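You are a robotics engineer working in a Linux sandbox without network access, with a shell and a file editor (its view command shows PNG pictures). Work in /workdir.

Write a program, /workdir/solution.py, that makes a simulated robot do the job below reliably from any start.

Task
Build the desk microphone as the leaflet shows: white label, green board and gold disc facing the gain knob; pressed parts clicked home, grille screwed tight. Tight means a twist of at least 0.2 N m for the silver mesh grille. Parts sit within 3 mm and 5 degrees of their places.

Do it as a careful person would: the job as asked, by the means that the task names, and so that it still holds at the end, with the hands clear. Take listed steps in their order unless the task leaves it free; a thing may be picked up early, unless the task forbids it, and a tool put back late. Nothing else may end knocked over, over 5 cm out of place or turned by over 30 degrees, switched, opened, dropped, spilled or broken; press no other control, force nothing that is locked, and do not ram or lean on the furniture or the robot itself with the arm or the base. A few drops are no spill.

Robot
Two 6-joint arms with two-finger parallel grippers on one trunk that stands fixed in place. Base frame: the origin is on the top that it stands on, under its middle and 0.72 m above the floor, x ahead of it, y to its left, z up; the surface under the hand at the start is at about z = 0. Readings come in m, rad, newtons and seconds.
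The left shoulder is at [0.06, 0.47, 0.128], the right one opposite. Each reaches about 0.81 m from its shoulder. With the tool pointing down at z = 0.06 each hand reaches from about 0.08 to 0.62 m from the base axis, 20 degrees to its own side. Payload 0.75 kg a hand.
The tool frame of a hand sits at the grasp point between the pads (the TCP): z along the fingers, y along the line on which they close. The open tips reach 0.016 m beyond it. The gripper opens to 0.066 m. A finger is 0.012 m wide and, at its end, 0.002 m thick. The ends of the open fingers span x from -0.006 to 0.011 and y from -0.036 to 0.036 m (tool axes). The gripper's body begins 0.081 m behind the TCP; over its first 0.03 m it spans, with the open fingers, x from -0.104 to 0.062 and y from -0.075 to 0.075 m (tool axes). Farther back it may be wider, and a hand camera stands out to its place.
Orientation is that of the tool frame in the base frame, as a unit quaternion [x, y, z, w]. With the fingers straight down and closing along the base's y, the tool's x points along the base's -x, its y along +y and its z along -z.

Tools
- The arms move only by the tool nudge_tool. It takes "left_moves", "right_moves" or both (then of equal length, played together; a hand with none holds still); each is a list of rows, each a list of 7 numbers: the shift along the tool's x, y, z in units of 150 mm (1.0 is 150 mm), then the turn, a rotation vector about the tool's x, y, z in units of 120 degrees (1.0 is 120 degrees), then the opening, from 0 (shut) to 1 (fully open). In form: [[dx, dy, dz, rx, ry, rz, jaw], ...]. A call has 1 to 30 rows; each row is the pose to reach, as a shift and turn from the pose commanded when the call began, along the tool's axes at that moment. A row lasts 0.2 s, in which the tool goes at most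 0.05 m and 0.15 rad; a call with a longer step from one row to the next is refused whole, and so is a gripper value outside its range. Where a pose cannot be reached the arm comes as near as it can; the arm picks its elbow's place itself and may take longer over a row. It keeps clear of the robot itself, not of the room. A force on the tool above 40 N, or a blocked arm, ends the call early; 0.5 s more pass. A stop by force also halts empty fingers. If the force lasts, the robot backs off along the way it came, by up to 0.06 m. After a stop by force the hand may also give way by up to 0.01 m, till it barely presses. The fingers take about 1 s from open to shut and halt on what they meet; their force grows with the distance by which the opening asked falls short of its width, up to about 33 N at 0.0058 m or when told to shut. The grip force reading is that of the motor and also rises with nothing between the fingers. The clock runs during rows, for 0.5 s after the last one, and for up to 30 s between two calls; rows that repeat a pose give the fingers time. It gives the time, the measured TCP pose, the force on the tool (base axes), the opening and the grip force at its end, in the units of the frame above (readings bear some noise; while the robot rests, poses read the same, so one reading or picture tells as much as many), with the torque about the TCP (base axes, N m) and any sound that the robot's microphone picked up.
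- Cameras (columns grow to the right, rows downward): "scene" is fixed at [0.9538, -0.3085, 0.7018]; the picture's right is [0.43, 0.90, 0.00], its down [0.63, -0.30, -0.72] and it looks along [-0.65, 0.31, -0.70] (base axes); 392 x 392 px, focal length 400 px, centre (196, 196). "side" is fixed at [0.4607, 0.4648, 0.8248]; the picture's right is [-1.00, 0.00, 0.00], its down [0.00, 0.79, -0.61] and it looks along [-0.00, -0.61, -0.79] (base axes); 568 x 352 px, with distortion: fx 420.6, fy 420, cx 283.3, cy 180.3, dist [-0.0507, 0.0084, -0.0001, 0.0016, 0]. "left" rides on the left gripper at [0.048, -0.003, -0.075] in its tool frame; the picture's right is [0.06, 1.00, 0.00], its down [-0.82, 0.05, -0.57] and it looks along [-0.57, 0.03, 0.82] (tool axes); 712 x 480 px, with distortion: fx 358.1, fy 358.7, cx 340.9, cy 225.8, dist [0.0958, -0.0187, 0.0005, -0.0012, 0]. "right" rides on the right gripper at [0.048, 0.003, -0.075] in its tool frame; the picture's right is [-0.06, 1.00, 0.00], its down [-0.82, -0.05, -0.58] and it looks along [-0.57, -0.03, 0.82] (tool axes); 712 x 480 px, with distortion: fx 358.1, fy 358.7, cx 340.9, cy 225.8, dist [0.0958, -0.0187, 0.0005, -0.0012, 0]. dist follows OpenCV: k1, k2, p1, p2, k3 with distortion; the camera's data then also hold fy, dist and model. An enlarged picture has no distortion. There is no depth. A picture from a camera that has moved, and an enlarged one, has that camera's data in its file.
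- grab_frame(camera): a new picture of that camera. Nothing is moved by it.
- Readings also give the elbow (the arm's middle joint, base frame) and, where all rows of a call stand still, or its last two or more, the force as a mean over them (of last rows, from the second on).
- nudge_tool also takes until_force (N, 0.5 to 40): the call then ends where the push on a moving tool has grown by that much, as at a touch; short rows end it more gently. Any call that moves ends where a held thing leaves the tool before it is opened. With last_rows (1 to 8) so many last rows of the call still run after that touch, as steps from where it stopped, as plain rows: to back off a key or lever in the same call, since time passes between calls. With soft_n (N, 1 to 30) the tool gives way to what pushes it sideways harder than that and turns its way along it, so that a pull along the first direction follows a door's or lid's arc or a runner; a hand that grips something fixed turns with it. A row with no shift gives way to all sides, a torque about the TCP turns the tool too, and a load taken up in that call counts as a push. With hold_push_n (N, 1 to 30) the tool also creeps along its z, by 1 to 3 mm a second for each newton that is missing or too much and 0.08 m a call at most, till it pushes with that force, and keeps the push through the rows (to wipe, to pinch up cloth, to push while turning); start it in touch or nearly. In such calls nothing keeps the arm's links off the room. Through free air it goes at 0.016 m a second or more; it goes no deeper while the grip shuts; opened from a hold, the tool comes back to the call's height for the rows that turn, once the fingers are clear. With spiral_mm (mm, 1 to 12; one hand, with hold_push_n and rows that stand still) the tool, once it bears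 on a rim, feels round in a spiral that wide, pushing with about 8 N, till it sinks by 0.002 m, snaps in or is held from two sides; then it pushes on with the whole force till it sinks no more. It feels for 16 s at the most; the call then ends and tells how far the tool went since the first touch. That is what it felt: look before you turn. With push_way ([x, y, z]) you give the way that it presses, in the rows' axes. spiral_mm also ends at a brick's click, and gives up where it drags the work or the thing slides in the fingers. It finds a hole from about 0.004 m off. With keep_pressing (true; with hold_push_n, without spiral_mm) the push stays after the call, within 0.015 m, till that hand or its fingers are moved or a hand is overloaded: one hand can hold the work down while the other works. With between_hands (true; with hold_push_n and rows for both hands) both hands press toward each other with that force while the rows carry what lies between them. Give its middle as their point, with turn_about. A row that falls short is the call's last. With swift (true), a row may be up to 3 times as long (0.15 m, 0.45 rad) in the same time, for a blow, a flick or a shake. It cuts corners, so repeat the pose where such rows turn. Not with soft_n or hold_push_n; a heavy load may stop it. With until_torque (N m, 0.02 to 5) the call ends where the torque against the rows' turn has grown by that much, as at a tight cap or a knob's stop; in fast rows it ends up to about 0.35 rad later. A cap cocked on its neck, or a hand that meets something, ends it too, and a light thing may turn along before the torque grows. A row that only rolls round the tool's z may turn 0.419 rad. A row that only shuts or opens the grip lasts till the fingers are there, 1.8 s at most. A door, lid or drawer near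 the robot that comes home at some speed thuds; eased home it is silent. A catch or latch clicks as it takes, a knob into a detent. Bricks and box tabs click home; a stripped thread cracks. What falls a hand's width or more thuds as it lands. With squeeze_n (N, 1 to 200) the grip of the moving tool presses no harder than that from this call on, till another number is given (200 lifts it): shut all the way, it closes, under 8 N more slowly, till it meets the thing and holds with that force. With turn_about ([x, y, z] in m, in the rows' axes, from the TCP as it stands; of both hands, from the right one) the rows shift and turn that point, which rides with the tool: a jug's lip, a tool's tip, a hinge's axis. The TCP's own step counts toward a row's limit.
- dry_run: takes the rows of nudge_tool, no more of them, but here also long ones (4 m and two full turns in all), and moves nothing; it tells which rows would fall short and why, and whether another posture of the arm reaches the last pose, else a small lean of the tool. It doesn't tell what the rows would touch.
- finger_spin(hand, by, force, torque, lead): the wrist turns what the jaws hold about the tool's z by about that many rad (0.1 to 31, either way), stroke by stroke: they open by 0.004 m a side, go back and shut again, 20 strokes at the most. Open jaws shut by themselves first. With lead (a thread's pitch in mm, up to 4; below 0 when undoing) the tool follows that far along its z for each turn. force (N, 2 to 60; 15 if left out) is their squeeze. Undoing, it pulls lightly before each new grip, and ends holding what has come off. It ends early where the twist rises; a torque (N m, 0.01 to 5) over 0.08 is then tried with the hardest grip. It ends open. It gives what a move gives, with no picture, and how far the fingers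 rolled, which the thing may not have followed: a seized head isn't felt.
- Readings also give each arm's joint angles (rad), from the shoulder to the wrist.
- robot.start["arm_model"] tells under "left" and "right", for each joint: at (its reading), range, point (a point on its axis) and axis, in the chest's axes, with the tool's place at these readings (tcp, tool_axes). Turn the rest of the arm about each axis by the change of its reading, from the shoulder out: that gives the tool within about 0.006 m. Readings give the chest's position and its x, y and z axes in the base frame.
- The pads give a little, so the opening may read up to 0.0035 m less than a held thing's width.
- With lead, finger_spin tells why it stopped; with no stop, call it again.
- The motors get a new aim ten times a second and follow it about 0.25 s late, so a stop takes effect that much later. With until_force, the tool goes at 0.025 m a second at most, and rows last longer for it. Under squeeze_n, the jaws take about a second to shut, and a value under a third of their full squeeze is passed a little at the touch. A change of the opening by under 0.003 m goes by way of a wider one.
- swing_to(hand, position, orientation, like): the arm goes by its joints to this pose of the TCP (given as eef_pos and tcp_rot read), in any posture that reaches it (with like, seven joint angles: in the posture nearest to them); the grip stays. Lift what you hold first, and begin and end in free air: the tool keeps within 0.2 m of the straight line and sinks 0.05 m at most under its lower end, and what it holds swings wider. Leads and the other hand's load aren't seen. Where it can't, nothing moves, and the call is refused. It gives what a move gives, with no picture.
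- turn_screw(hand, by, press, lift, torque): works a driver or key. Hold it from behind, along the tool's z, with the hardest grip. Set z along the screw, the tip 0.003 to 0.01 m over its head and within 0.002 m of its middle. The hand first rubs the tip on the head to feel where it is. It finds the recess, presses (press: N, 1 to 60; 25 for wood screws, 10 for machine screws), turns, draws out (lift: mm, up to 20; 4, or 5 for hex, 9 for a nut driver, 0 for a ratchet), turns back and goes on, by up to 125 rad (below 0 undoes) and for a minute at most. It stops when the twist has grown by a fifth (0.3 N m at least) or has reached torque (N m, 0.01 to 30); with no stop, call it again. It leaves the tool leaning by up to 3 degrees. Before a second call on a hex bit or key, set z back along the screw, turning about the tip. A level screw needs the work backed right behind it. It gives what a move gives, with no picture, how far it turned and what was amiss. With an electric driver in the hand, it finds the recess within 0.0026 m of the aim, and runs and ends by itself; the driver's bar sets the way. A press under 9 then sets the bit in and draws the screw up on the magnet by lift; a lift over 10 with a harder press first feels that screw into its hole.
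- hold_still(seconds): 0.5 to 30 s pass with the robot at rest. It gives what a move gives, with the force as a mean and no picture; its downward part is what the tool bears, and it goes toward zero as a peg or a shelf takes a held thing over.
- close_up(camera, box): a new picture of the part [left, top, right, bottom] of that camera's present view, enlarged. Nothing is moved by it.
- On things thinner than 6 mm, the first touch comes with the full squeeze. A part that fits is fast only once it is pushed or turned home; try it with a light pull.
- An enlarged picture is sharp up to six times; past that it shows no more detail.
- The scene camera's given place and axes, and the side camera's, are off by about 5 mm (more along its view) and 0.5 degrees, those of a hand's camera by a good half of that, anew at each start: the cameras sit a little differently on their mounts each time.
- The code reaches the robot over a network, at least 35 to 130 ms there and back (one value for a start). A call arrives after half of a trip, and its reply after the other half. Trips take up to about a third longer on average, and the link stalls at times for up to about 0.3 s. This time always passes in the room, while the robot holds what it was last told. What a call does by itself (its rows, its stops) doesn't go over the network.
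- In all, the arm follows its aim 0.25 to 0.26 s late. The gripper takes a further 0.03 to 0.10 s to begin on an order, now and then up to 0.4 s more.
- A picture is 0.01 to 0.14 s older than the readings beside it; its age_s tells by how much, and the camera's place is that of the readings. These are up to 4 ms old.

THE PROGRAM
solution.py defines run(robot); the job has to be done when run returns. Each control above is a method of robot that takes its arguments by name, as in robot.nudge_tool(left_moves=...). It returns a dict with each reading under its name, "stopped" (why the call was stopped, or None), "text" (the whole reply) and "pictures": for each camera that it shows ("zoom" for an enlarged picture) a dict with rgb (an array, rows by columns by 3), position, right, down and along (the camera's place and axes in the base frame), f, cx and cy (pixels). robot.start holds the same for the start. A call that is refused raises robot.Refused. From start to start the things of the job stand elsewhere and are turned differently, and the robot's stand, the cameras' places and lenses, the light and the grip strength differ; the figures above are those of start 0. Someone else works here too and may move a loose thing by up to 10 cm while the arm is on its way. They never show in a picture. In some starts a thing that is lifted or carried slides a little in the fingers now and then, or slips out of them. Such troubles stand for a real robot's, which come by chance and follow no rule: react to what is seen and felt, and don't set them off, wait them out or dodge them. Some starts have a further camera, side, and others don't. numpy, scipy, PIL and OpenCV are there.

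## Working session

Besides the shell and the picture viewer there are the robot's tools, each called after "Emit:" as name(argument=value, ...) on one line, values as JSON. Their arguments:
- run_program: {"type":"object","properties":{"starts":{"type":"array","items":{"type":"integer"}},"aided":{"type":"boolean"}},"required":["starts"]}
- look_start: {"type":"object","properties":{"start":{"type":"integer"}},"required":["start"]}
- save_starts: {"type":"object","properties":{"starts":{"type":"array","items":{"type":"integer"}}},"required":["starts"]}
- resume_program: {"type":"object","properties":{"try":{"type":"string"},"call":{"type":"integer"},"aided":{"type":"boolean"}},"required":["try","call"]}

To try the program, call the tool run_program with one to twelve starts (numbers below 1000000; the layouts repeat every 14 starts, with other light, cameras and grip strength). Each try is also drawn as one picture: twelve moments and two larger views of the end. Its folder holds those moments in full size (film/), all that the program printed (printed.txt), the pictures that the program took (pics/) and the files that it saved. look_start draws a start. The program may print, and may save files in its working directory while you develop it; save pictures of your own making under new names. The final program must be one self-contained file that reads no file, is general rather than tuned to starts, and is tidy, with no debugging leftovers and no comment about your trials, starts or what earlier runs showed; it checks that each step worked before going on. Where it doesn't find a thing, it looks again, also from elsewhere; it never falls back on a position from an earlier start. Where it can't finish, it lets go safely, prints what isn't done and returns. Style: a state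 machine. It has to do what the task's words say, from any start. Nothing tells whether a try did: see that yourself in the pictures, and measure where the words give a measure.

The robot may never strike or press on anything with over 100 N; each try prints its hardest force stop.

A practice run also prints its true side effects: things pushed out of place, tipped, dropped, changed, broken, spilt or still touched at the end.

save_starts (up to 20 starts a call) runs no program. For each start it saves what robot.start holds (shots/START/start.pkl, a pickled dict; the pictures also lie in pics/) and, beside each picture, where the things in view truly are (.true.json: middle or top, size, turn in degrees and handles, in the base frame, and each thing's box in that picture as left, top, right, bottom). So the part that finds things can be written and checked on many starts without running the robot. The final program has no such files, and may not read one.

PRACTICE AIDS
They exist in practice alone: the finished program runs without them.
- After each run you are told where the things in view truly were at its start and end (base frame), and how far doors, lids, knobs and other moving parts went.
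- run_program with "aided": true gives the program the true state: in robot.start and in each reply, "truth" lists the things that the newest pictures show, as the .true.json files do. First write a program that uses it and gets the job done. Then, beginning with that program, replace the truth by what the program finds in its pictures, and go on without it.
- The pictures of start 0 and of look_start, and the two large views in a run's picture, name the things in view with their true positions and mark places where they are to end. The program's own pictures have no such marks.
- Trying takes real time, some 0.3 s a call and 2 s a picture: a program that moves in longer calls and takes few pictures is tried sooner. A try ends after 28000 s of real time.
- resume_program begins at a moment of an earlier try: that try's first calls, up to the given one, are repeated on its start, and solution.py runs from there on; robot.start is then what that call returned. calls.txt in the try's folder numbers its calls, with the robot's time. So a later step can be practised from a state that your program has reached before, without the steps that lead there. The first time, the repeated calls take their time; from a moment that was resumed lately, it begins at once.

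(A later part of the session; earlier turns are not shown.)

```bash
cd /workdir && cat bench.py
```

```text
from arm import *


# ---------------------------------------------------------------- the bench

class Handling(NamedTuple):
    """How a part is held and put in, in mm and degrees."""
    height: float  # of the pads above its foot
    tilts: tuple  # of the hand, so that its camera sees the part's foot
    gates: tuple  # heights above its seat at which its foot has to pass a rim
    asides: tuple  # how far beside the assembly it may be held so as not to hide it, the best first
    clicks: bool = False
    thread: float = 0  # height above its seat at which it begins to be screwed
    spacing: float = 10  # between the headings from which it can be gripped


STEPS = {
    "knob": Handling(7.5, (20, 28, 36), (6.7,), (0, 30), clicks=True),
    "mount": Handling(21, (20, 30), (10,), (60,), clicks=True),
    "chassis": Handling(83, (12, 18), (11.8,), (70,), clicks=True),
    "tube": Handling(15, (32, 40), (68, 5), (65,)),
    "ring": Handling(7.5, (22, 26, 30), (18,), (0,)),
    "capsule": Handling(23, (15, 25, 35), (8,), (0,), clicks=True, spacing=90),
    "grille": Handling(15, (32, 40), (48, 7.7), (65,), thread=3.3),
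    "foam": Handling(15, (32, 40), (46.5,), (70,)),
}
TOPPLES = {  # the leans, and turns about its own axis, at which a fallen part comes to rest
    "knob": [(90, 0), (180, 0)], "mount": [(42, 0), (90, 0), (180, 0)], "chassis": [(92, 0), (92, 90), (92, 180), (92, 270)],
    "tube": [(90, 0)], "ring": [], "capsule": [(98, 0), (77, 90), (98, 180), (77, 270)], "grille": [(90, 0), (180, 0)], "foam": [(90, 0)]}
MARGINS = [(0.03, 0.03), (0.16, 0.1)]  # how far beyond the board things are sought, at first and then
FULL_REACH = 0.597
VIEW_BACK = 0.09
LEEWAY = 0.022


def toppled(T):
    return lean_of(T) > 14 * DEG


def middle_of(name, T):
    return carry(T, UP * KIT[name].height / 2)


def resting(name, R):
    """The pose in which a part, so turned, rests with its middle over the origin."""
    points = corners(KIT[name].body) @ R.T
    return pose(-np.r_[(points.min(0) + points.max(0))[:2] / 2, points[:, 2].min()], R)


def all_rests(name):
    angles = [(heading, *tip) for tip in [(0, 0), *TOPPLES[name]] for heading in range(0, 360, 30 if KIT[name].keyed or tip[0] % 180 else 360)]
    return [resting(name, R) for R in Rotation.from_euler("ZXZ", angles, degrees=True).as_matrix()]


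def grip_pose(height, tilt, heading=0.0):
    """The tool's pose, in a part's frame, with the pads on its axis at that height."""
    R = hand_frame(heading, tilt)
    return pose(UP * height - R @ PAD, R)


def span(name, grip):
    """The part's width between the pads."""
    ways = grip[:3, 1] * np.c_[[-1, 1]]
    return sum(0.1 - min(cast(KIT[name].body, carry(grip, PAD) - 0.1 * way, way[None])[0][0], 0.1) for way in ways)


def opening(name, grip):
    return min(span(name, grip) + 22 * MM, OPEN_WIDTH)


def viewpoint(T):
    """The pose from which the camera takes in a part gripped at T, and what is under it."""
    return T @ pose((0.035, 0, -VIEW_BACK))


def overlooks(goal, step):
    """Where a part can wait, above and short of its goal, while the camera takes in the assembly."""
    ahead = level(heading_of(-goal[:3, 0]))
    offset = UP * (step.gates[0] * MM + LEEWAY) - 0.04 * ahead
    return [pose(goal[:3, 3] + offset + aside * MM * np.cross(UP, ahead), goal[:3, :3]) for aside in np.outer(step.asides, (-1, 1)).ravel()]


class Room:
    """The free room. The leaflet counts as a wedge beside the board, and things as upright cylinders, save `without` and those around `axis`."""

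    def __init__(self, bench, axis=None, without=None):
        self.board = bench.board
        posts = [(0, 0, 0.06, 9), (0, 0, 9, 0.29 if bench.board is None else BOARD_TOP)]
        for name, T in bench.places.items():
            for piece in shifted(bench.body(name), T) if name != without else ():
                points = corners([piece])
                middle = (points.min(0) + points.max(0))[:2] / 2
                posts.append((*middle, np.linalg.norm(points[:, :2] - middle, axis=1).max(), points[:, 2].max()))
        self.posts = np.array([post for post in posts if axis is None or np.hypot(*(axis[:2] - post[:2])) > post[2]])

    def clearance(self, points):
        beside = np.hypot(points[:, :1] - self.posts[:, 0], points[:, 1:2] - self.posts[:, 1]) - self.posts[:, 2]
        return np.maximum(beside, points[:, 2:] - self.posts[:, 3]).min()

    def leaflet_clearance(self, points):
        if self.board is None:
            return np.inf
        x, y, z = abs(carry(inverse(self.board), points)).T
        return np.max([x - 0.34, y - 0.39, z - 0.26, 0.88 * (0.16 - y) + 0.47 * z], axis=0).min()

    def link_clearance(self, arm, q):
        shoulder, elbow, wrist, _ = arm.skeleton(q)
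        return self.leaflet_clearance(np.r_[np.linspace(shoulder, elbow, 24), np.linspace(elbow, wrist, 12) - UP * 0.04])

    def strain(self, arm, poses, points):
        """How awkward the worst of these poses is for the arm; infinite if it can't take one."""
        worst = 0.0
        for T in poses:
            q, reach = arm.posture(T)
            if reach > FULL_REACH or q[BEND] < 15 * DEG or abs(q[TWIST]) > 125 * DEG or (abs(q - arm.limits.mean(1)) > np.ptp(arm.limits, axis=1) / 2 - 0.1).any():
                return np.inf
            hand = carry(T, points)
            room = self.clearance(hand)
            if room < 2 * MM:
                return np.inf
            excess = np.array([(0.27 - reach) / 0.03, (reach - 0.53) / 0.03, (reach - 0.575) / 0.008, abs(q[TWIST]) / (70 * DEG), (40 * DEG - q[BEND]) / (10 * DEG),
                               (0.022 - room) / 0.007, (0.018 - min(self.leaflet_clearance(hand), self.link_clearance(arm, q))) / 0.007])
            worst = max(worst, (np.maximum(excess, 0) ** 2).sum())
        return worst


class Bench:
    """What is known of the things on the table, how to find them, and how the arms get about among them."""

    def __init__(self, rig):
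        self.rig, self.board, self.woods = rig, None, {}
        self.places, self.seats, self.front = {}, {"stand": np.eye(4)}, None
        self.upset, self.barren = None, []  # the part that may have toppled or turned, and places where it proved not to be

    def body(self, name, without=None):
        """A thing's solids. The stand counts with all that is built on it, the knob last to mark its front."""
        if name != "stand":
            return KIT[name].body
        built = [each for each in self.seats if each != without]
        return [piece for each in built[2:] + built[:2] for piece in shifted(KIT[each].body, self.seats[each])]

    def floor(self, points):
        """The height of the board or the table under each point."""
        return np.where((abs(carry(inverse(self.board), points))[..., :2] < BOARD_HALF).all(-1), BOARD_TOP, 0)

    def settle(self, name, T):
        """Notes that a thing is at T."""
        self.places[name] = T if toppled(T) else upright([*T[:2, 3], self.floor(T[:3, 3])], yaw_of(T))
        if name == "stand":
            self.front = yaw_of(T)

    def travel(self, arm, T, load=()):
        """Swings the arm to the pose, lifted by its shoulder as far as the things on the table need."""
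        room, points = Room(self), np.array([*hand_points(max(arm.width, arm.jaw * OPEN_WIDTH)), *load])
        start, end = arm.q, arm.posture(T)[0]

        def merit(lift):
            path = np.linspace(start, end, 30) + lift
            hand = np.concatenate([carry(arm.tool_at(q), points) for q in path])
            links = min(room.link_clearance(arm, q) for q in path[2:-2:3])
            return min(room.clearance(hand), room.leaflet_clearance(hand) + 0.02, links + 0.055, 0.05) + 0.005 * lift[SHOULDER]

        lift = max((-np.eye(6)[SHOULDER] * angle * DEG for angle in range(0, 41, 4)), key=merit)
        stations = [start, start + lift, end + lift, end] if lift.any() else [start, end]
        arm.track([q for a, b in zip(stations, stations[1:]) for q in arm.swing(a, b)])

    def park(self, arm, load=(), heading=0.0, tilt=25 * DEG):
        T = pose(arm.shoulder * (1, 1, 0) + 0.3 * level(heading) + 0.36 * UP, hand_frame(heading, tilt))
        if np.linalg.norm(arm.tool[:3, 3] - T[:3, 3]) > 0.05:
            self.travel(arm, T, load)

    def pick_strain(self, room, arm, name, grip):
        poses = [backed(self.places[name] @ grip, back) for back in (0, VIEW_BACK / 2, VIEW_BACK)]
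        return room.strain(arm, poses + [raised(poses[0], 0.04)], hand_points(opening(name, grip)))

    def put_strain(self, room, arm, name, grip):
        """The strain of putting the part in, and the pose from which to sight the assembly before that."""
        goal, step = self.places["stand"] @ KIT[name].seat @ grip, STEPS[name]
        hand = hand_points(opening(name, grip))
        strain = room.strain(arm, [goal, raised(goal, step.gates[0] * MM + LEEWAY), viewpoint(goal)], hand)
        if np.isinf(strain):
            return strain, None
        laden = np.r_[hand, carry(inverse(grip), corners(KIT[name].body))]
        options = [(max(strain, room.strain(arm, [T], laden)) + 3 * (i // 2), T) for i, T in enumerate(overlooks(goal, step))]
        return min(options, key=lambda option: option[0])

    def plan_grip(self, name, busy):
        """The arm and the grip (the tool's pose in the part's frame) that serve best both to pick the part and to put it in, or None."""
        step, seat, options = STEPS[name], self.places["stand"] @ KIT[name].seat, []
        here, there = Room(self, self.places[name][:3, 3]), Room(self, seat[:3, 3])
        for arm in self.rig.arms.values():
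            for tilt in step.tilts:
                grips = [grip_pose(step.height * MM, tilt * DEG, heading * DEG) for heading in np.arange(0, 360, step.spacing)]
                puts = np.array([self.put_strain(there, arm, name, grip)[0] for grip in grips])
                picks = np.array([self.pick_strain(here, arm, name, grip) for grip in grips])
                total = picks + (puts if KIT[name].keyed else puts.min()) + 0.5 * (arm is not busy)
                options.append((total.min(), arm, grips[total.argmin()]))
        strain, arm, grip = min(options, key=lambda option: option[0])
        return (arm, grip) if np.isfinite(strain) else None

    def plan_views(self, name):
        """Arms, and poses from which their cameras take in a part from different sides."""
        middle, room, views = middle_of(name, self.places[name]), Room(self), []
        for arm in sorted(self.rig.arms.values(), key=lambda arm: np.linalg.norm(middle - arm.shoulder)):
            for heading in heading_of(middle - arm.shoulder) + np.array([0, -55, 55]) * DEG:
                poses = [viewpoint(pose(middle) @ grip_pose(0.02, tilt * DEG, heading)) for tilt in (20, 35, 5)]
                views += [(arm, T) for T in poses if room.strain(arm, [T], hand_points(OPEN_WIDTH)) < 20][:1]
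        return views

    def grazes(self, T):
        points = carry(T, HAND_BODY)
        return (points[:, 2] - self.floor(points)).min() < 7 * MM

    def crosswise_grips(self, name):
        """Grips on a part, however it lies, that close along a level line across its axis."""
        T, at = self.places[name], UP * STEPS[name].height * MM
        lying = abs(T[2, 2]) < 0.9
        headings = heading_of(T[:3, 2 if lying else 0]) + np.arange(0, 360, 180 if lying else 90) * DEG
        frames = [hand_frame(heading, tilt * DEG) for heading in headings for tilt in range(-42, 61, 6)]
        picks = [pose(carry(T, at) - R @ PAD, R) for R in frames]
        return [inverse(T) @ pick for pick in picks if not self.grazes(pick)]

    def better_rests(self, name, grip):
        """Ways to set a gripped part down, each with its drawback. At best it is tipped upright and faces the front."""
        T, lean = self.places[name], lean_of(self.places[name])
        hinge = max((way * (T @ grip)[:3, 1] for way in (-1, 1)), key=lambda axis: (turn(axis * np.pi / 2) @ T[:3, 2])[2])
        tip = lean if lean < 120 * DEG else 90 * DEG
        for share, drawback in ((1, 0), (0.87, 6), (0, 50)) if toppled(T) else ((0, 0),):
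            for yaw in range(0, 360, 30):
                rest = resting(name, turn(UP * yaw * DEG) @ turn(hinge * tip * share) @ T[:3, :3])
                yield rest, drawback + (KIT[name].keyed and not toppled(rest)) * wrap(yaw_of(rest) - self.front) ** 2

    def tipping_strain(self, room, name, T):
        """The strain of gripping a part that lies at T so that it can be tipped upright."""
        pick = pose(carry(T, UP * STEPS[name].height * MM)) @ grip_pose(0, 42 * DEG, heading_of(-T[:3, 2]))
        return min(room.strain(arm, [pick, backed(pick, VIEW_BACK)], hand_points(OPEN_WIDTH)) for arm in self.rig.arms.values())

    def plan_righting(self, name):
        """The arm, the grip and the pose on a free spot that leave a toppled or awkward part easier to take."""
        room, least, plan = Room(self, self.places[name][:3, 3], name), np.inf, None
        spots = sorted(on_board(self.board, -0.05, 0.05), key=lambda spot: -room.clearance(spot[None]))[:16]
        for arm, grip in product(self.rig.arms.values(), self.crosswise_grips(name)):
            pick, hand = self.pick_strain(room, arm, name, grip), hand_points(opening(name, grip))
            for spot, (rest, drawback) in product(spots, self.better_rests(name, grip)):
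                T = pose(spot) @ rest
                if pick + drawback < least and not self.grazes(T @ grip):
                    strain = pick + drawback + room.strain(arm, [T @ grip, raised(T @ grip, 0.04), backed(T @ grip, 0.035)], hand)
                    strain += self.tipping_strain(room, name, T) if toppled(T) and strain < least else 0
                    if strain < least:
                        least, plan = strain, (arm, grip, T)
        if plan is None:
            raise Setback(f"no arm has room to take the {KIT[name].title}")
        return plan

    def plan_overlook(self, arm, name, held):
        """The best pose from which to bring the held part to its seat, or None."""
        seat = self.places["stand"] @ KIT[name].seat
        grips = [spun(np.eye(4), angle * DEG) @ inverse(held) for angle in range(0, 360, 360 if KIT[name].keyed else 10)]
        room = Room(self, seat[:3, 3])
        strain, T = min((self.put_strain(room, arm, name, grip) for grip in grips), key=lambda option: option[0])
        return T if np.isfinite(strain) else None

    def plan_strokes(self, axis):
        """The arm, the grip on an upright axis and half the stroke for screwing. The hand leans only if it can't reach otherwise."""
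        room, options = Room(self, axis[:3, 3]), []
        for arm in self.rig.arms.values():
            for tilt in range(0, 31, 5):
                grip = pose(UP * 0.032, hand_frame(heading_of(axis[:3, 3] - arm.shoulder) - yaw_of(axis), tilt * DEG))
                half = (50 if tilt else 120) * DEG
                poses = [spun(axis, angle) @ grip for angle in (-half - 15 * DEG, 0, half)]
                options.append((room.strain(arm, poses, hand_points(OPEN_WIDTH)) + (8 + tilt / 5 if tilt else 0), arm, grip, half))
        strain, *plan = min(options, key=lambda option: option[0])
        if np.isinf(strain):
            raise Setback("no arm reaches the top of the microphone")
        return plan

    def view(self, camera, points=None, margin=0.01):
        picture = self.rig.look(camera, points, margin)
        return picture, hue_maps(picture, self.woods[camera])

    def take_stock(self, camera):
        """Finds the board if it isn't known yet, and its colour in this camera. Gives a wide picture, or None if that fails."""
        picture = self.rig.look(camera)
        if self.board is None:
            self.board = find_board(picture)
        wood = None if self.board is None else wood_colour(picture, self.board)
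        if wood is not None:
            self.woods[camera] = wood
        return picture if camera in self.woods else None

    def scan(self, camera, wide, margin):
        """Enlarged pictures of the board and a margin around it, with the arms and the other things wiped from their colour maps."""
        middles = grid(*(np.linspace(0.085 - half, half - 0.085, int(half / 0.09) + 1) for half in BOARD_HALF + margin))
        middles = carry(self.board, np.c_[middles, np.zeros(len(middles))])
        tile = np.array([(x, y, z) for x in (-0.085, 0.085) for y in (-0.085, 0.085) for z in (0, 0.08)]) @ self.board[:3, :3].T
        views = [self.view(camera, middle + tile, 0.02) for middle in middles[wide.holds(wide.project(middles), -30)]]
        known = [piece for name, T in self.places.items() for piece in shifted(self.body(name), T)]
        for picture, maps in views:
            blank(picture, maps, known + picture.screen)
        return views

    def fit_fallen(self, view, name, near):
        """The merit and the pose of the likeliest way in which a fallen part lies near that point."""
        body, places, options = KIT[name].body, grid(*[np.linspace(-0.021, 0.021, 15)] * 2) + near[:2], [(0, None)]
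        places = np.c_[places, np.zeros(len(places))]
        places[:, 2] = self.floor(places)
        for _, T in sorted(likely_places(*view, body, all_rests(name), places, 1), key=lambda guess: -guess[0])[:10]:
            fit = locate(view[0], body, T, doubt(2.5 * MM, [5 * DEG, 5 * DEG, 12 * DEG], T[:3, 3] - middle_of(name, T)))
            options.append((fit.support * colour_match(*view, body, fit.T) * (0.9 if toppled(fit.T) else 1), fit.T))
        return max(options, key=lambda option: option[0])

    def fit_standing(self, view, name, T):
        fit = locate(view[0], self.body(name), T, doubt([4 * MM, 4 * MM, 0.2 * MM], [0.1 * DEG, 0.1 * DEG, 2 * DEG]))
        return fit.support * colour_match(*view, self.body(name), fit.T), fit.T

    def identify(self, name, camera, views, margin):
        """Looks closely at the likeliest places of a thing, and notes the one that bears it out."""
        part, body, upset = KIT[name], self.body(name), name == self.upset
        places = on_board(self.board, margin, np.clip(min(part.radius, part.height) / 5, 2 * MM, 5 * MM) * (1.5 if upset else 1))
        places[:, 2] = self.floor(places)
        rests = all_rests(name)[::2] if upset else [upright((0, 0, 0), yaw_of(self.board) if self.front is None else self.front)]
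        guesses = sorted((guess for view in views for guess in likely_places(*view, body, rests, places)), key=lambda guess: -guess[0])
        best, tried, reach = (0.13 if upset else 0.19, None, None), [], 0.03 if upset else 0.015
        for match, T in guesses:
            if len(tried) == 6 or (best[1] is not None and match < (0.5 if upset else 0.7) * guesses[0][0]):
                break
            if all(np.linalg.norm(middle_of(name, T) - other) > reach for other in tried + self.barren * upset):
                tried.append(middle_of(name, T))
                view = self.view(camera, corners(shifted(body, T)), reach)
                fitted = self.fit_fallen(view, name, tried[-1]) if upset else self.fit_standing(view, name, T)
                best = max(best, (*fitted, view), key=lambda option: option[0])
        _, T, view = best
        if T is not None:
            if part.keyed and not upset:
                poses, scores = facings(*view, body, T)
                scores[::6] += 0.2
                scores[0] += 0.3 * (self.front is not None)
                T = poses[scores.argmax()]
            self.settle(name, T)
            for view in views:
                blank(*view, shifted(body, T))

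    def outlooks(self, free_arms):
        """The cameras to search with: the fixed ones, then those of the hands from above the table."""
        yield from (camera for camera in ("scene", "side") if camera in self.rig.lenses)
        for arm in free_arms:
            for heading in (25, 60):
                self.park(arm, heading=-np.sign(arm.shoulder[1]) * heading * DEG, tilt=10 * DEG)
                yield arm.side
            self.park(arm)

    def find(self, names, free_arms):
        """Searches for those things, the bulkiest first, on the board and around it."""
        names = sorted(names, key=lambda name: -KIT[name].radius ** 2 * KIT[name].height)
        for camera in self.outlooks(free_arms):
            wide = self.take_stock(camera)
            for margin in MARGINS if wide else ():
                views = self.scan(camera, wide, margin)
                for name in names:
                    if name not in self.places:
                        self.identify(name, camera, views, margin)
                if all(name in self.places for name in names):
                    return
```

```bash
cd /workdir && cat job.py
```

```text
from bench import *


# ---------------------------------------------------------------- the job

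SETBACKS_PER_PART = 8
HOVER = 7 * MM
TRIALS = [0, 0, 1.3 * MM, -1.3 * MM, 1.3 * MM, -1.3 * MM]  # offsets, away from the camera, for a part that catches on a rim
TIGHT_READING = 0.42  # N m; the wrist's own friction is part of the reading


def sound(fit, support=0.3, count=30):
    return fit.support > support and fit.count > count


class Job:
    """A state machine. Each state is a method that returns the next one, or raises a Setback."""

    def __init__(self, robot):
        self.rig = Rig(robot)
        self.bench = Bench(self.rig)
        self.todo, self.setbacks = list(STEPS), 0
        self.arm = self.grip = self.origin = self.spot = self.crank = None
        self.seen = self.held = self.seat = None  # fits: the loose part, the part in the tool's frame, its seat
        self.gates, self.catches, self.bias, self.left_at, self.turned = [], 0, np.zeros(3), 0.0, 0.0

    def run(self, state):
        while state:
            try:
                state = state()
            except (Setback, self.rig.robot.Refused) as trouble:
                print(f"Setback: {trouble}")
                self.setbacks += 1
                remedy = getattr(trouble, "remedy", None) or self.recover
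                endings = [remedy] * SETBACKS_PER_PART + [self.give_up, self.give_up, self.finish, self.finish, self.report]
                state = endings[self.setbacks - 1]

    @property
    def name(self):
        return self.todo[0]

    @property
    def part(self):
        return KIT[self.name]

    @property
    def step(self):
        return STEPS[self.name]

    @property
    def foot(self):
        return self.held.T[:3, 3]

    # ------------------------------------------------------------ seeing

    def look(self, points, cov):
        """A picture from the working hand that takes in the points, with room for their doubt."""
        picture = self.rig.look(self.arm.side, points, 5 * MM + 2.5 * np.sqrt(np.diag(cov)[:3].max()))
        if self.held:
            picture.screen += shifted(self.part.body, self.arm.tool @ self.held.T)
        return picture

    def discover(self, name, frame=np.eye(4), without=None):
        """Sights a thing at its place, and corrects that place and the arm's error. Gives the fit of a frame on the thing."""
        body, T = shifted(self.bench.body(name, without), inverse(frame)), self.bench.places[name] @ frame
        for unsure in (4 * MM, 20 * MM):
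            sigmas = [unsure, unsure, *((3 * MM, 4 * DEG, 4 * DEG, 8 * DEG) if name == self.bench.upset else (0.2 * MM, 0, 0, unsure / 0.1))]
            cov = self.arm.sight_doubt(T[:3, 3]) + np.diag(np.square(sigmas))
            picture = self.look(corners(shifted(body, T)), cov)
            picture.screen += shifted(KIT[without].body, T) if without else []
            fit = locate(picture, body, T, cov)
            if sound(fit, count=80):
                fit.T = self.arm.learn(fit.T, T, sigmas[:5] + [sigmas[5] if KIT[name].keyed or toppled(T) else 9])
                self.bench.settle(name, fit.T @ inverse(frame))
                return fit
        del self.bench.places[name]
        self.arm.error_cov = self.arm.error_cov + FIRST_ERROR / 4
        raise Setback(f"the {KIT[name].title} isn't where it was")

    def follow_up(self, body, fit):
        """Sights a body anew after a short move."""
        cov = fit.cov + doubt(1.2 * MM, 0.6 * DEG)
        new = locate(self.look(corners(shifted(body, fit.T)), cov), body, fit.T, cov)
        if not sound(new, 0.28):
            raise Setback(f"the camera has lost the {self.part.title}")
        return new

    def holding(self):
        return self.held is not None and self.arm.width > 4 * MM

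    def load(self):
        return corners(shifted(self.part.body, self.held.T)) if self.held else ()

    def refit_held(self, points=(), beside=()):
        """Finds how the part sits in the fingers, in a picture that also shows the points. Gives the picture."""
        arm, body = self.arm, self.part.body
        if not self.holding():
            raise Setback(f"the {self.part.title} isn't in the fingers")
        picture = self.rig.look(arm.side, np.array([*carry(arm.tool, self.load()), *points]), 8 * MM)
        T, fingers_only = arm.tool @ self.held.T, picture.screen
        picture.screen = fingers_only + list(beside)
        lever = T[:3, 3] - carry(arm.tool, PAD)
        fit = locate(picture, body, T, doubt(0.7 * MM, 1.2 * DEG, lever))
        if fit.support < 0.8 * self.held.support:
            fit = max(fit, locate(picture, body, T, doubt(3 * MM, 6 * DEG, lever)), key=lambda option: option.support + 0.04 * (option is fit))
        if not sound(fit):
            fit = self.find_slid(T)
        self.held = Fit(inverse(arm.tool) @ fit.T, fit.cov, fit.support)
        picture.screen = fingers_only + shifted(body, fit.T)
        return picture

    def find_slid(self, T):
        """Looks for the held part anywhere from T down to where the fingers would lose it."""
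        arm, body = self.arm, self.part.body
        drops = np.arange(0, self.part.height + 8 * MM - self.step.height * MM - self.slid(), 6 * MM)
        guesses = [T @ pose((0, 0, -drop)) for drop in (0, *drops)]
        picture = self.rig.look(arm.side, corners(shifted(body, T) + shifted(body, guesses[-1])), 0.015)
        fits = [locate(picture, body, guess, doubt(2.5 * MM, 8 * DEG, guess[:3, 3] - carry(arm.tool, PAD))) for guess in guesses[1:] or guesses]
        fit = max(fits, key=lambda option: option.support)
        if sound(fit, 0.28):
            return fit
        self.held = Fit(inverse(arm.tool) @ guesses[-1], self.held.cov, 1.0)
        raise Setback(f"the camera doesn't see how the {self.part.title} sits in the fingers", self.recover if self.entered() else self.put_back)

    def measure(self):
        """Sights the held part and its seat in one picture. That is too narrow to tell the turn of a keyed seat, which is kept."""
        body, free = shifted(self.bench.body("stand"), inverse(self.part.seat)), np.diag([1, 1, 1, 1, 1, 0.05 if self.part.keyed else 1])
        cov = free @ (self.seat.cov + doubt(0.6 * MM, 0.3 * DEG)) @ free
        around = carry(self.seat.T, [(x, y, z) for x in (-0.035, 0.035) for y in (-0.035, 0.035) for z in (-0.025, 0.01)])
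        fit = locate(self.refit_held(around, shifted(body, self.seat.T)), body, self.seat.T, cov)
        if fit.count > 50 and fit.support < 0.15:
            raise Setback(f"the camera has lost the seat of the {self.part.title}")
        self.seat = fit if sound(fit) else Fit(self.seat.T, cov)

    def from_seat(self):
        """The held part's pose in the frame of its seat."""
        return inverse(self.seat.T) @ self.arm.tool @ self.held.T

    def gap(self):
        return self.from_seat()[2, 3]

    def past(self, gate):
        """Whether the held part's foot is below the rim at that height, even on its high side."""
        return self.gap() + 0.02 * max(lean_of(self.from_seat()) - 2 * DEG, 0) < gate - 2.8 * MM

    def slid(self):
        """How far the held part has slid down in the fingers."""
        return (carry(inverse(self.held.T), PAD) - carry(self.grip, PAD))[2]

    def askew(self):
        return lean_of(self.grip @ self.held.T) > 15 * DEG

    def entered(self):
        """Whether the held part is past the first rim on its way to its seat."""
        return self.seat is not None and len(self.gates) < len(self.step.gates)

    # ------------------------------------------------------------ moving

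    def goal(self, gap):
        """The tool's pose that holds the part in line with its seat, that far above it."""
        return spun(pose(self.bias) @ self.seat.T @ pose((0, 0, gap)), 0 if self.part.keyed else yaw_of(self.from_seat())) @ inverse(self.held.T)

    def descend(self, goal, point, rounds=3):
        for _ in range(rounds):
            if (carry(self.arm.tool, point) - carry(goal, point))[2] > 0.7 * MM:
                self.arm.lower(point, carry(goal, point)[2])

    def close_in(self, body, grip, point, way_in):
        """Brings the open fingers round a sighted body, by way of a place that is offset in the tool's frame."""
        rest = self.origin if self.spot is not None else np.eye(4)

        def goal():
            at, R = carry(grip, point), turn(UP * yaw_of(self.seen.T @ inverse(rest))) @ rest[:3, :3]
            return pose(carry(self.seen.T, at) - R @ at, R) @ grip

        for offset in (way_in, np.zeros(3)):
            self.arm.move(self.arm.above(goal() @ pose(offset), point, HOVER))
            self.seen = self.follow_up(body, self.seen)
        self.arm.trim(goal(), point, 0.9 * MM)
        self.descend(goal(), point)
        self.seen = self.follow_up(body, self.seen)

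    def take_hold(self):
        self.close_in(self.part.body, self.grip, PAD, (0, 0, -0.035))
        self.arm.set_jaw(0)
        if abs(self.arm.width - span(self.name, self.grip) + 1 * MM) > 4 * MM:
            raise Setback(f"the fingers have missed the {self.part.title}")
        self.held = Fit(inverse(self.arm.tool) @ self.seen.T, self.seen.cov, 1.0)

    def check_grip(self):
        if (self.askew() or self.slid() > 10 * MM) and not self.entered():
            raise Setback(f"the {self.part.title} has slid in the fingers", self.put_back)

    def hover(self, gap):
        return self.arm.above(self.goal(gap), self.foot, HOVER)

    def slide_to(self, gap):
        """Moves the part along its seat's axis until it hovers over that height."""
        while not gap + 3 * MM < self.gap() < gap + HOVER + 5 * MM:
            before = self.gap()
            self.arm.move(self.hover(max(gap, before - HOVER - 0.016)), pace=6 * MM)
            self.measure()
            if before < gap + HOVER:
                break
            if self.gap() > max(before - 5 * MM, gap + HOVER + 5 * MM) or self.askew():
                raise Setback(f"the {self.part.title} doesn't slide down")

    def push_until(self, done, forces):
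        for force in forces:
            if done() or self.askew():
                break
            self.arm.push(self.arm.joints_for(self.goal(self.gap()), self.arm.q), force, self.foot)
            self.measure()
        return done()

    def let_go(self, width):
        self.arm.ramp(self.arm.q, 3)
        self.arm.set_jaw(width)
        self.held = None
        self.back_off()

    def back_off(self, distance=0.035):
        T = backed(self.arm.tool, distance)
        if self.arm.posture(T)[1] < FULL_REACH - 0.025:
            self.arm.move(T, pace=8 * MM)
        else:
            self.arm.lower(np.zeros(3), T[2, 3])

    def set_down(self, goal):
        """Lowers the held part from above the goal until it is there or stands, and lets go."""
        for _ in range(20):
            height = carry(self.arm.tool, PAD)[2]
            self.arm.lower(PAD, max(height - 6 * MM, carry(goal, PAD)[2] - 1 * MM))
            if height - carry(self.arm.tool, PAD)[2] < 1.5 * MM:
                break
        self.let_go(opening(self.name, self.grip))

    def employ(self, arm):
        """Makes this the working arm; at its first use it finds its bearings from the stand."""
        for other in self.rig.arms.values():
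            if other is not arm:
                self.bench.park(other)
        self.arm = arm
        if not arm.oriented:
            stand = self.bench.places["stand"][:3, 3]
            top = corners(self.bench.body("stand"))[:, 2].max()
            view = pose(stand) @ grip_pose(max(top, 0.09), 25 * DEG, heading_of(stand - arm.shoulder))
            arm.jaw = 1.0
            self.bench.travel(arm, viewpoint(view))
            if not arm.calibrate():
                raise Setback(f"the {arm.side} camera doesn't make out its fingers")
            self.discover("stand")
            self.bench.take_stock(arm.side)
            arm.oriented = True

    # ------------------------------------------------------------ states

    def search(self):
        """Looks, with the arms out of the way, for all the things whose places aren't known."""
        for arm in self.rig.arms.values():
            self.bench.park(arm, self.load() if arm is self.arm else ())
        loose = [name for name in self.todo[bool(self.held):] if name not in self.bench.seats]
        free_arms = [arm for arm in self.rig.arms.values() if not (self.held and arm is self.arm)]
        self.bench.find([name for name in ["stand", *loose] if name not in self.bench.places], free_arms)
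        if "stand" not in self.bench.places:
            raise Setback("the desk stand is nowhere to be seen")
        if self.name in loose and self.name not in self.bench.places:
            self.bench.upset, self.bench.barren = self.name, []
            raise Setback(f"the {self.part.title} is nowhere to be seen")
        return self.examine if self.name in loose and self.name == self.bench.upset else self.choose

    def examine(self):
        """Looks from near by at how a fallen part lies, and from further sides until it is clear where its front is."""
        views, scores, misses = self.bench.plan_views(self.name), np.zeros(24), 0
        middle = middle_of(self.name, self.bench.places[self.name])
        for arm, pose_to_look_from in views:
            self.employ(arm)
            self.bench.travel(arm, pose_to_look_from)
            view = self.bench.view(arm.side, [middle], self.part.height / 2 + 0.04)
            merit, T = self.bench.fit_fallen(view, self.name, middle)
            if merit < 0.17:
                misses += 1
            elif self.part.keyed and not toppled(T):
                poses, more = facings(*view, self.part.body, spun(T, -yaw_of(T)))
                scores += more
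                self.bench.settle(self.name, poses[scores.argmax()])
            elif not scores.any():
                self.bench.settle(self.name, T)
                return self.choose
            if misses == 2 or scores.max() > np.roll(scores, -scores.argmax())[3:-2].max() + 0.15:
                break
        if scores.any():
            return self.choose
        self.bench.barren.append(middle)
        del self.bench.places[self.name]
        raise Setback(f"the {self.part.title} isn't where it seemed to be")

    def choose(self):
        if not self.todo:
            return self.finish
        if "stand" not in self.bench.places:
            return self.search
        if self.held:
            return self.carry if self.spot is None else self.set_right
        if self.name in self.bench.seats:
            return self.inspect
        if self.name not in self.bench.places:
            return self.search
        plan = None if toppled(self.bench.places[self.name]) else self.bench.plan_grip(self.name, self.arm)
        if plan is None:
            raise Setback(f"no grip takes the {self.part.title} to its seat the way it lies", self.rearrange)
        (arm, self.grip), self.spot = plan, None
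        self.employ(arm)
        return self.approach

    def rearrange(self):
        arm, self.grip, self.spot = self.bench.plan_righting(self.name)
        self.employ(arm)
        return self.approach

    def approach(self):
        self.origin, self.seat = self.bench.places[self.name], None
        self.arm.jaw = opening(self.name, self.grip) / OPEN_WIDTH
        self.bench.travel(self.arm, backed(self.origin @ self.grip, VIEW_BACK))
        self.seen = self.discover(self.name)
        if np.linalg.norm(self.seen.T[:3, 3] - self.origin[:3, 3]) > 0.015:
            raise Setback(f"the {self.part.title} has shifted", self.choose)
        return self.grasp

    def grasp(self):
        self.take_hold()
        self.origin = self.bench.places.pop(self.name)
        self.bench.upset, self.bench.barren = self.name, []
        self.arm.move(raised(self.arm.tool, 0.03), pace=0.01)
        self.refit_held()
        return self.choose

    def set_right(self):
        """Sets the held part down on its free spot."""
        self.bench.travel(self.arm, raised(self.spot @ self.grip, 0.04), self.load())
        self.refit_held()
        self.arm.move(self.arm.above(self.spot @ inverse(self.held.T), PAD, 2 * HOVER))
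        self.set_down(self.spot @ inverse(self.held.T))
        self.bench.settle(self.name, self.spot)
        return self.examine

    def carry(self):
        self.seat = None
        self.check_grip()
        overlook = self.bench.plan_overlook(self.arm, self.name, self.held.T)
        if overlook is None:
            raise Setback(f"this grip doesn't take the {self.part.title} to its seat", self.put_back)
        self.bench.travel(self.arm, overlook, self.load())
        self.refit_held()
        self.check_grip()
        self.gates, self.catches, self.bias, self.rig.clicked = [gate * MM for gate in self.step.gates], 0, np.zeros(3), False
        self.seat = self.discover("stand", self.part.seat)
        self.arm.move(self.goal(self.gates[0] + LEEWAY), self.hover(self.gates[0]))
        self.measure()
        return self.align

    def align(self):
        gate = self.gates[0]
        self.check_grip()
        self.slide_to(gate)
        for _ in range(3):
            if self.arm.aimed(self.goal(gate), self.foot, 0.9 * MM):
                break
            self.arm.trim(self.goal(gate), self.foot, 0.7 * MM)
            self.measure()
        return self.enter

    def enter(self):
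        """Lowers the part past the next rim. If it catches, it is helped in only when it is well in line."""
        gate, before = self.gates[0], self.held.T
        self.descend(self.goal(max(gate - 5 * MM, self.step.thread * MM)), self.foot, 1)
        self.measure()
        miss = self.seat.T[:3, :2] @ self.from_seat()[:2, 3]
        in_line = np.linalg.norm(miss) < (2.5 if self.step.clicks else 1.9) * MM and lean_of(self.from_seat()) < 2.5 * DEG
        if self.push_until(lambda: self.past(gate) or self.rig.clicked, (7, 11) if in_line else ()):
            self.gates, self.bias = [] if self.rig.clicked else self.gates[1:], np.zeros(3)
            return self.align if self.gates else self.press
        if self.catches + 1 == len(TRIALS) or self.askew():
            raise Setback(f"the {self.part.title} keeps catching on a rim")
        self.catches += 1
        ahead, pivot = level(heading_of(-self.arm.tool[:3, 0])), step_between(before, self.held.T)[4]
        if abs(pivot) > 2 * DEG:  # the side that caught has tipped up
            self.bias = self.bias - np.sign(pivot) * 0.9 * MM * ahead
        else:
            self.bias = TRIALS[self.catches] * ahead if in_line else self.bias - 0.4 * miss
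        return self.align

    def press(self):
        rest = self.step.thread * MM
        if self.gap() > rest + HOVER + 5 * MM:
            self.slide_to(rest)
        if self.gap() > rest + 3 * MM:
            self.descend(self.goal(rest), self.foot, 1)
            self.measure()
        if self.step.clicks:
            home = self.push_until(lambda: self.rig.clicked, (11, 16, 21, 26, 30)) or (self.gap() < 1.2 * MM and not self.askew())
            self.rig.clicked = home
        else:
            self.push_until(lambda: False, (7,))
            home = self.push_until(lambda: self.gap() < rest + 2 * MM, (11, 15, 19))
        if not home:
            raise Setback(f"the {self.part.title} doesn't go home")
        return self.release

    def release(self):
        self.left_at = max(self.gap(), 0)
        self.grip = spun(np.eye(4), yaw_of(self.from_seat())) @ self.grip
        self.bench.seats[self.name] = self.part.seat @ pose((0, 0, self.step.thread * MM))
        self.let_go(opening(self.name, self.grip))
        return self.inspect

    def sight_on_stand(self, heights):
        """Sights the part near one of these heights over its seat. Gives its pose from the seat, or None."""
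        body, others = self.part.body, shifted(self.bench.body("stand", without=self.name), inverse(self.part.seat))
        self.seat = self.discover("stand", self.part.seat, self.name)
        guesses = [pose((0, 0, height)) for height in heights]
        picture = self.rig.look(self.arm.side, corners([piece for T in guesses for piece in shifted(body, self.seat.T @ T)]), 0.03)
        fingers_only = picture.screen
        picture.screen = fingers_only + shifted(body, self.seat.T @ guesses[0])
        base = locate(picture, others, self.seat.T, doubt(1 * MM, 0.3 * DEG)).T
        picture.screen = fingers_only + shifted(others, base)
        fits = [locate(picture, body, base @ guesses[0], doubt([0.5 * MM, 0.5 * MM, 2.5 * MM], 1.5 * DEG))]
        fits += [locate(picture, body, base @ T, doubt([1.5 * MM, 1.5 * MM, 3 * MM], 7 * DEG)) for T in guesses]
        self.seen = max(fits, key=lambda fit: fit.support + 0.06 * (fit is fits[0]))
        return inverse(base) @ self.seen.T if sound(self.seen, 0.35) else None

    def inspect(self):
        """Checks that the part is down on its seat, or on its thread, and in line."""
        rest = (self.bench.seats[self.name] - self.part.seat)[2, 3]
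        self.bench.travel(self.arm, viewpoint(self.bench.places["stand"] @ self.part.seat @ pose((0, 0, self.left_at)) @ self.grip))
        off = self.sight_on_stand([rest] + [height for height in (self.left_at, *self.gates) if height > rest + 2.5 * MM])
        if off is not None:
            aside, height, lean = np.hypot(*off[:2, 3]), off[2, 3], lean_of(off)
            print(f"The {self.part.title} is {aside / MM:.1f} mm beside and {height / MM:.1f} mm above its place, and leans {lean / DEG:.1f} degrees.")
        if self.rig.clicked if self.step.clicks else off is not None and max(aside, abs(height - rest)) < 2.6 * MM and lean < 4.5 * DEG:
            if self.step.thread and not rest and height > 1 * MM:
                self.bench.seats[self.name] = self.part.seat @ pose((0, 0, height))
                raise Setback(f"the {self.part.title} is tight but not all the way down", self.screw)
            return self.screw if rest else self.advance
        if off is not None:
            raise Setback(f"the {self.part.title} isn't home", self.regrip)
        del self.bench.seats[self.name]
        raise Setback(f"the {self.part.title} isn't on the stand", self.search)

    def regrip(self):
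        """Takes hold again of a part that is on the stand but not home."""
        self.take_hold()
        del self.bench.seats[self.name]
        self.measure()
        cocked = lean_of(self.from_seat()) > 4 * DEG
        self.gates, self.catches = [gate * MM for gate in self.step.gates if cocked or not self.past(gate * MM)], 0
        return self.align if self.gates else self.press

    def screw(self):
        """Brings the open fingers round the part, so that they can swing about its axis."""
        frame = self.bench.seats[self.name]
        axis = self.bench.places["stand"] @ frame
        arm, grip, half = self.bench.plan_strokes(axis)
        self.employ(arm)
        arm.jaw, self.grip, self.left_at = 1.0, grip_pose(0.02, 25 * DEG, heading_of(-grip[:3, 0])), 0.0
        self.bench.travel(arm, viewpoint(axis @ self.grip))
        self.seen = self.discover("stand", frame)
        self.close_in(shifted(self.bench.body("stand"), inverse(frame)), grip, np.zeros(3), (0.04, 0, 0))
        self.crank, self.turned = Crank(arm, upright(self.seen.T[:3, 3], yaw_of(self.seen.T)), grip, half), 0.0
        return self.regrasp

    def regrasp(self):
        if self.turned > 5.5 * 360 * DEG:
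            raise Setback(f"the {self.part.title} doesn't get tight")
        self.crank.unwind(self.crank.half)
        self.arm.set_jaw(0)
        if abs(self.arm.width - 2 * self.part.radius + 1 * MM) > 4 * MM:
            raise Setback(f"the fingers have missed the {self.part.title}")
        return self.stroke

    def stroke(self):
        """Turns the part clockwise, until the twist grows or the hand has to go back."""
        start = self.crank.angle
        end = max(start - 120 * DEG, -self.crank.half)
        if start - end < 10 * DEG:
            return self.regrasp
        self.turned += start - end
        return self.stroke if self.crank.turn(start, end, until_torque=0.2) else self.tighten

    def tighten(self):
        """Turns on degree by degree, until the twist shows whether the part is tight."""
        angle, twists = self.crank.angle, []
        while len(twists) < (15 if max(twists, default=0) > 0.15 else 5) and max(twists, default=0) < TIGHT_READING:
            self.crank.turn(angle, angle - 1 * DEG, 0.4 * DEG)
            angle -= 1 * DEG
            twists.append(self.crank.twist)
        print(f"The twist reads {max(twists):.2f} N m.")
        if max(twists) < TIGHT_READING and np.median(twists[-5:]) < 0.33:
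            return self.regrasp
        self.bench.seats[self.name] = self.part.seat
        self.crank.unwind(0)
        self.arm.move(self.arm.tool @ pose((0.04, 0, 0)))
        return self.inspect

    def advance(self):
        print(f"The {self.part.title} is in place.")
        self.todo, self.setbacks, self.seat = self.todo[1:], 0, None
        return self.choose

    def put_back(self):
        """Sets the held part down where it was taken from, to grip it anew."""
        self.seat, goal = None, self.origin @ self.grip
        self.arm.move(raised(self.arm.tool, LEEWAY), pace=6 * MM)
        self.bench.travel(self.arm, raised(goal, self.slid() + 0.04), self.load())
        self.arm.move(self.arm.above(raised(goal, self.slid()), PAD, 2 * HOVER))
        self.bench.settle(self.name, self.origin)
        self.set_down(goal)
        return self.choose if self.setbacks <= SETBACKS_PER_PART else self.finish

    def recover(self):
        """Gets the hand clear, with the part if it still holds it and that isn't on the stand yet."""
        over_seat = self.held and self.seat and np.hypot(*self.from_seat()[:2, 3]) < 8 * MM
        if over_seat and (self.entered() or not self.holding()):
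            return self.release
        if self.holding():
            self.arm.move(raised(self.arm.tool, LEEWAY), pace=6 * MM)
        elif self.arm and self.arm.jaw == 0:
            self.let_go(OPEN_WIDTH)
        elif self.arm and self.arm.tool[2, 3] < 0.24:
            self.back_off()
        return self.choose

    def give_up(self):
        return self.put_back if self.holding() and not self.entered() else self.finish

    def finish(self):
        if self.arm and self.arm.jaw == 0:
            self.let_go(OPEN_WIDTH)
        for arm in self.rig.arms.values():
            self.bench.park(arm)
        return self.report

    def report(self):
        print("Not done: " + ", ".join(KIT[name].title for name in self.todo) if self.todo else "The microphone is built.")


def run(robot):
    job = Job(robot)
    job.run(job.search)
```

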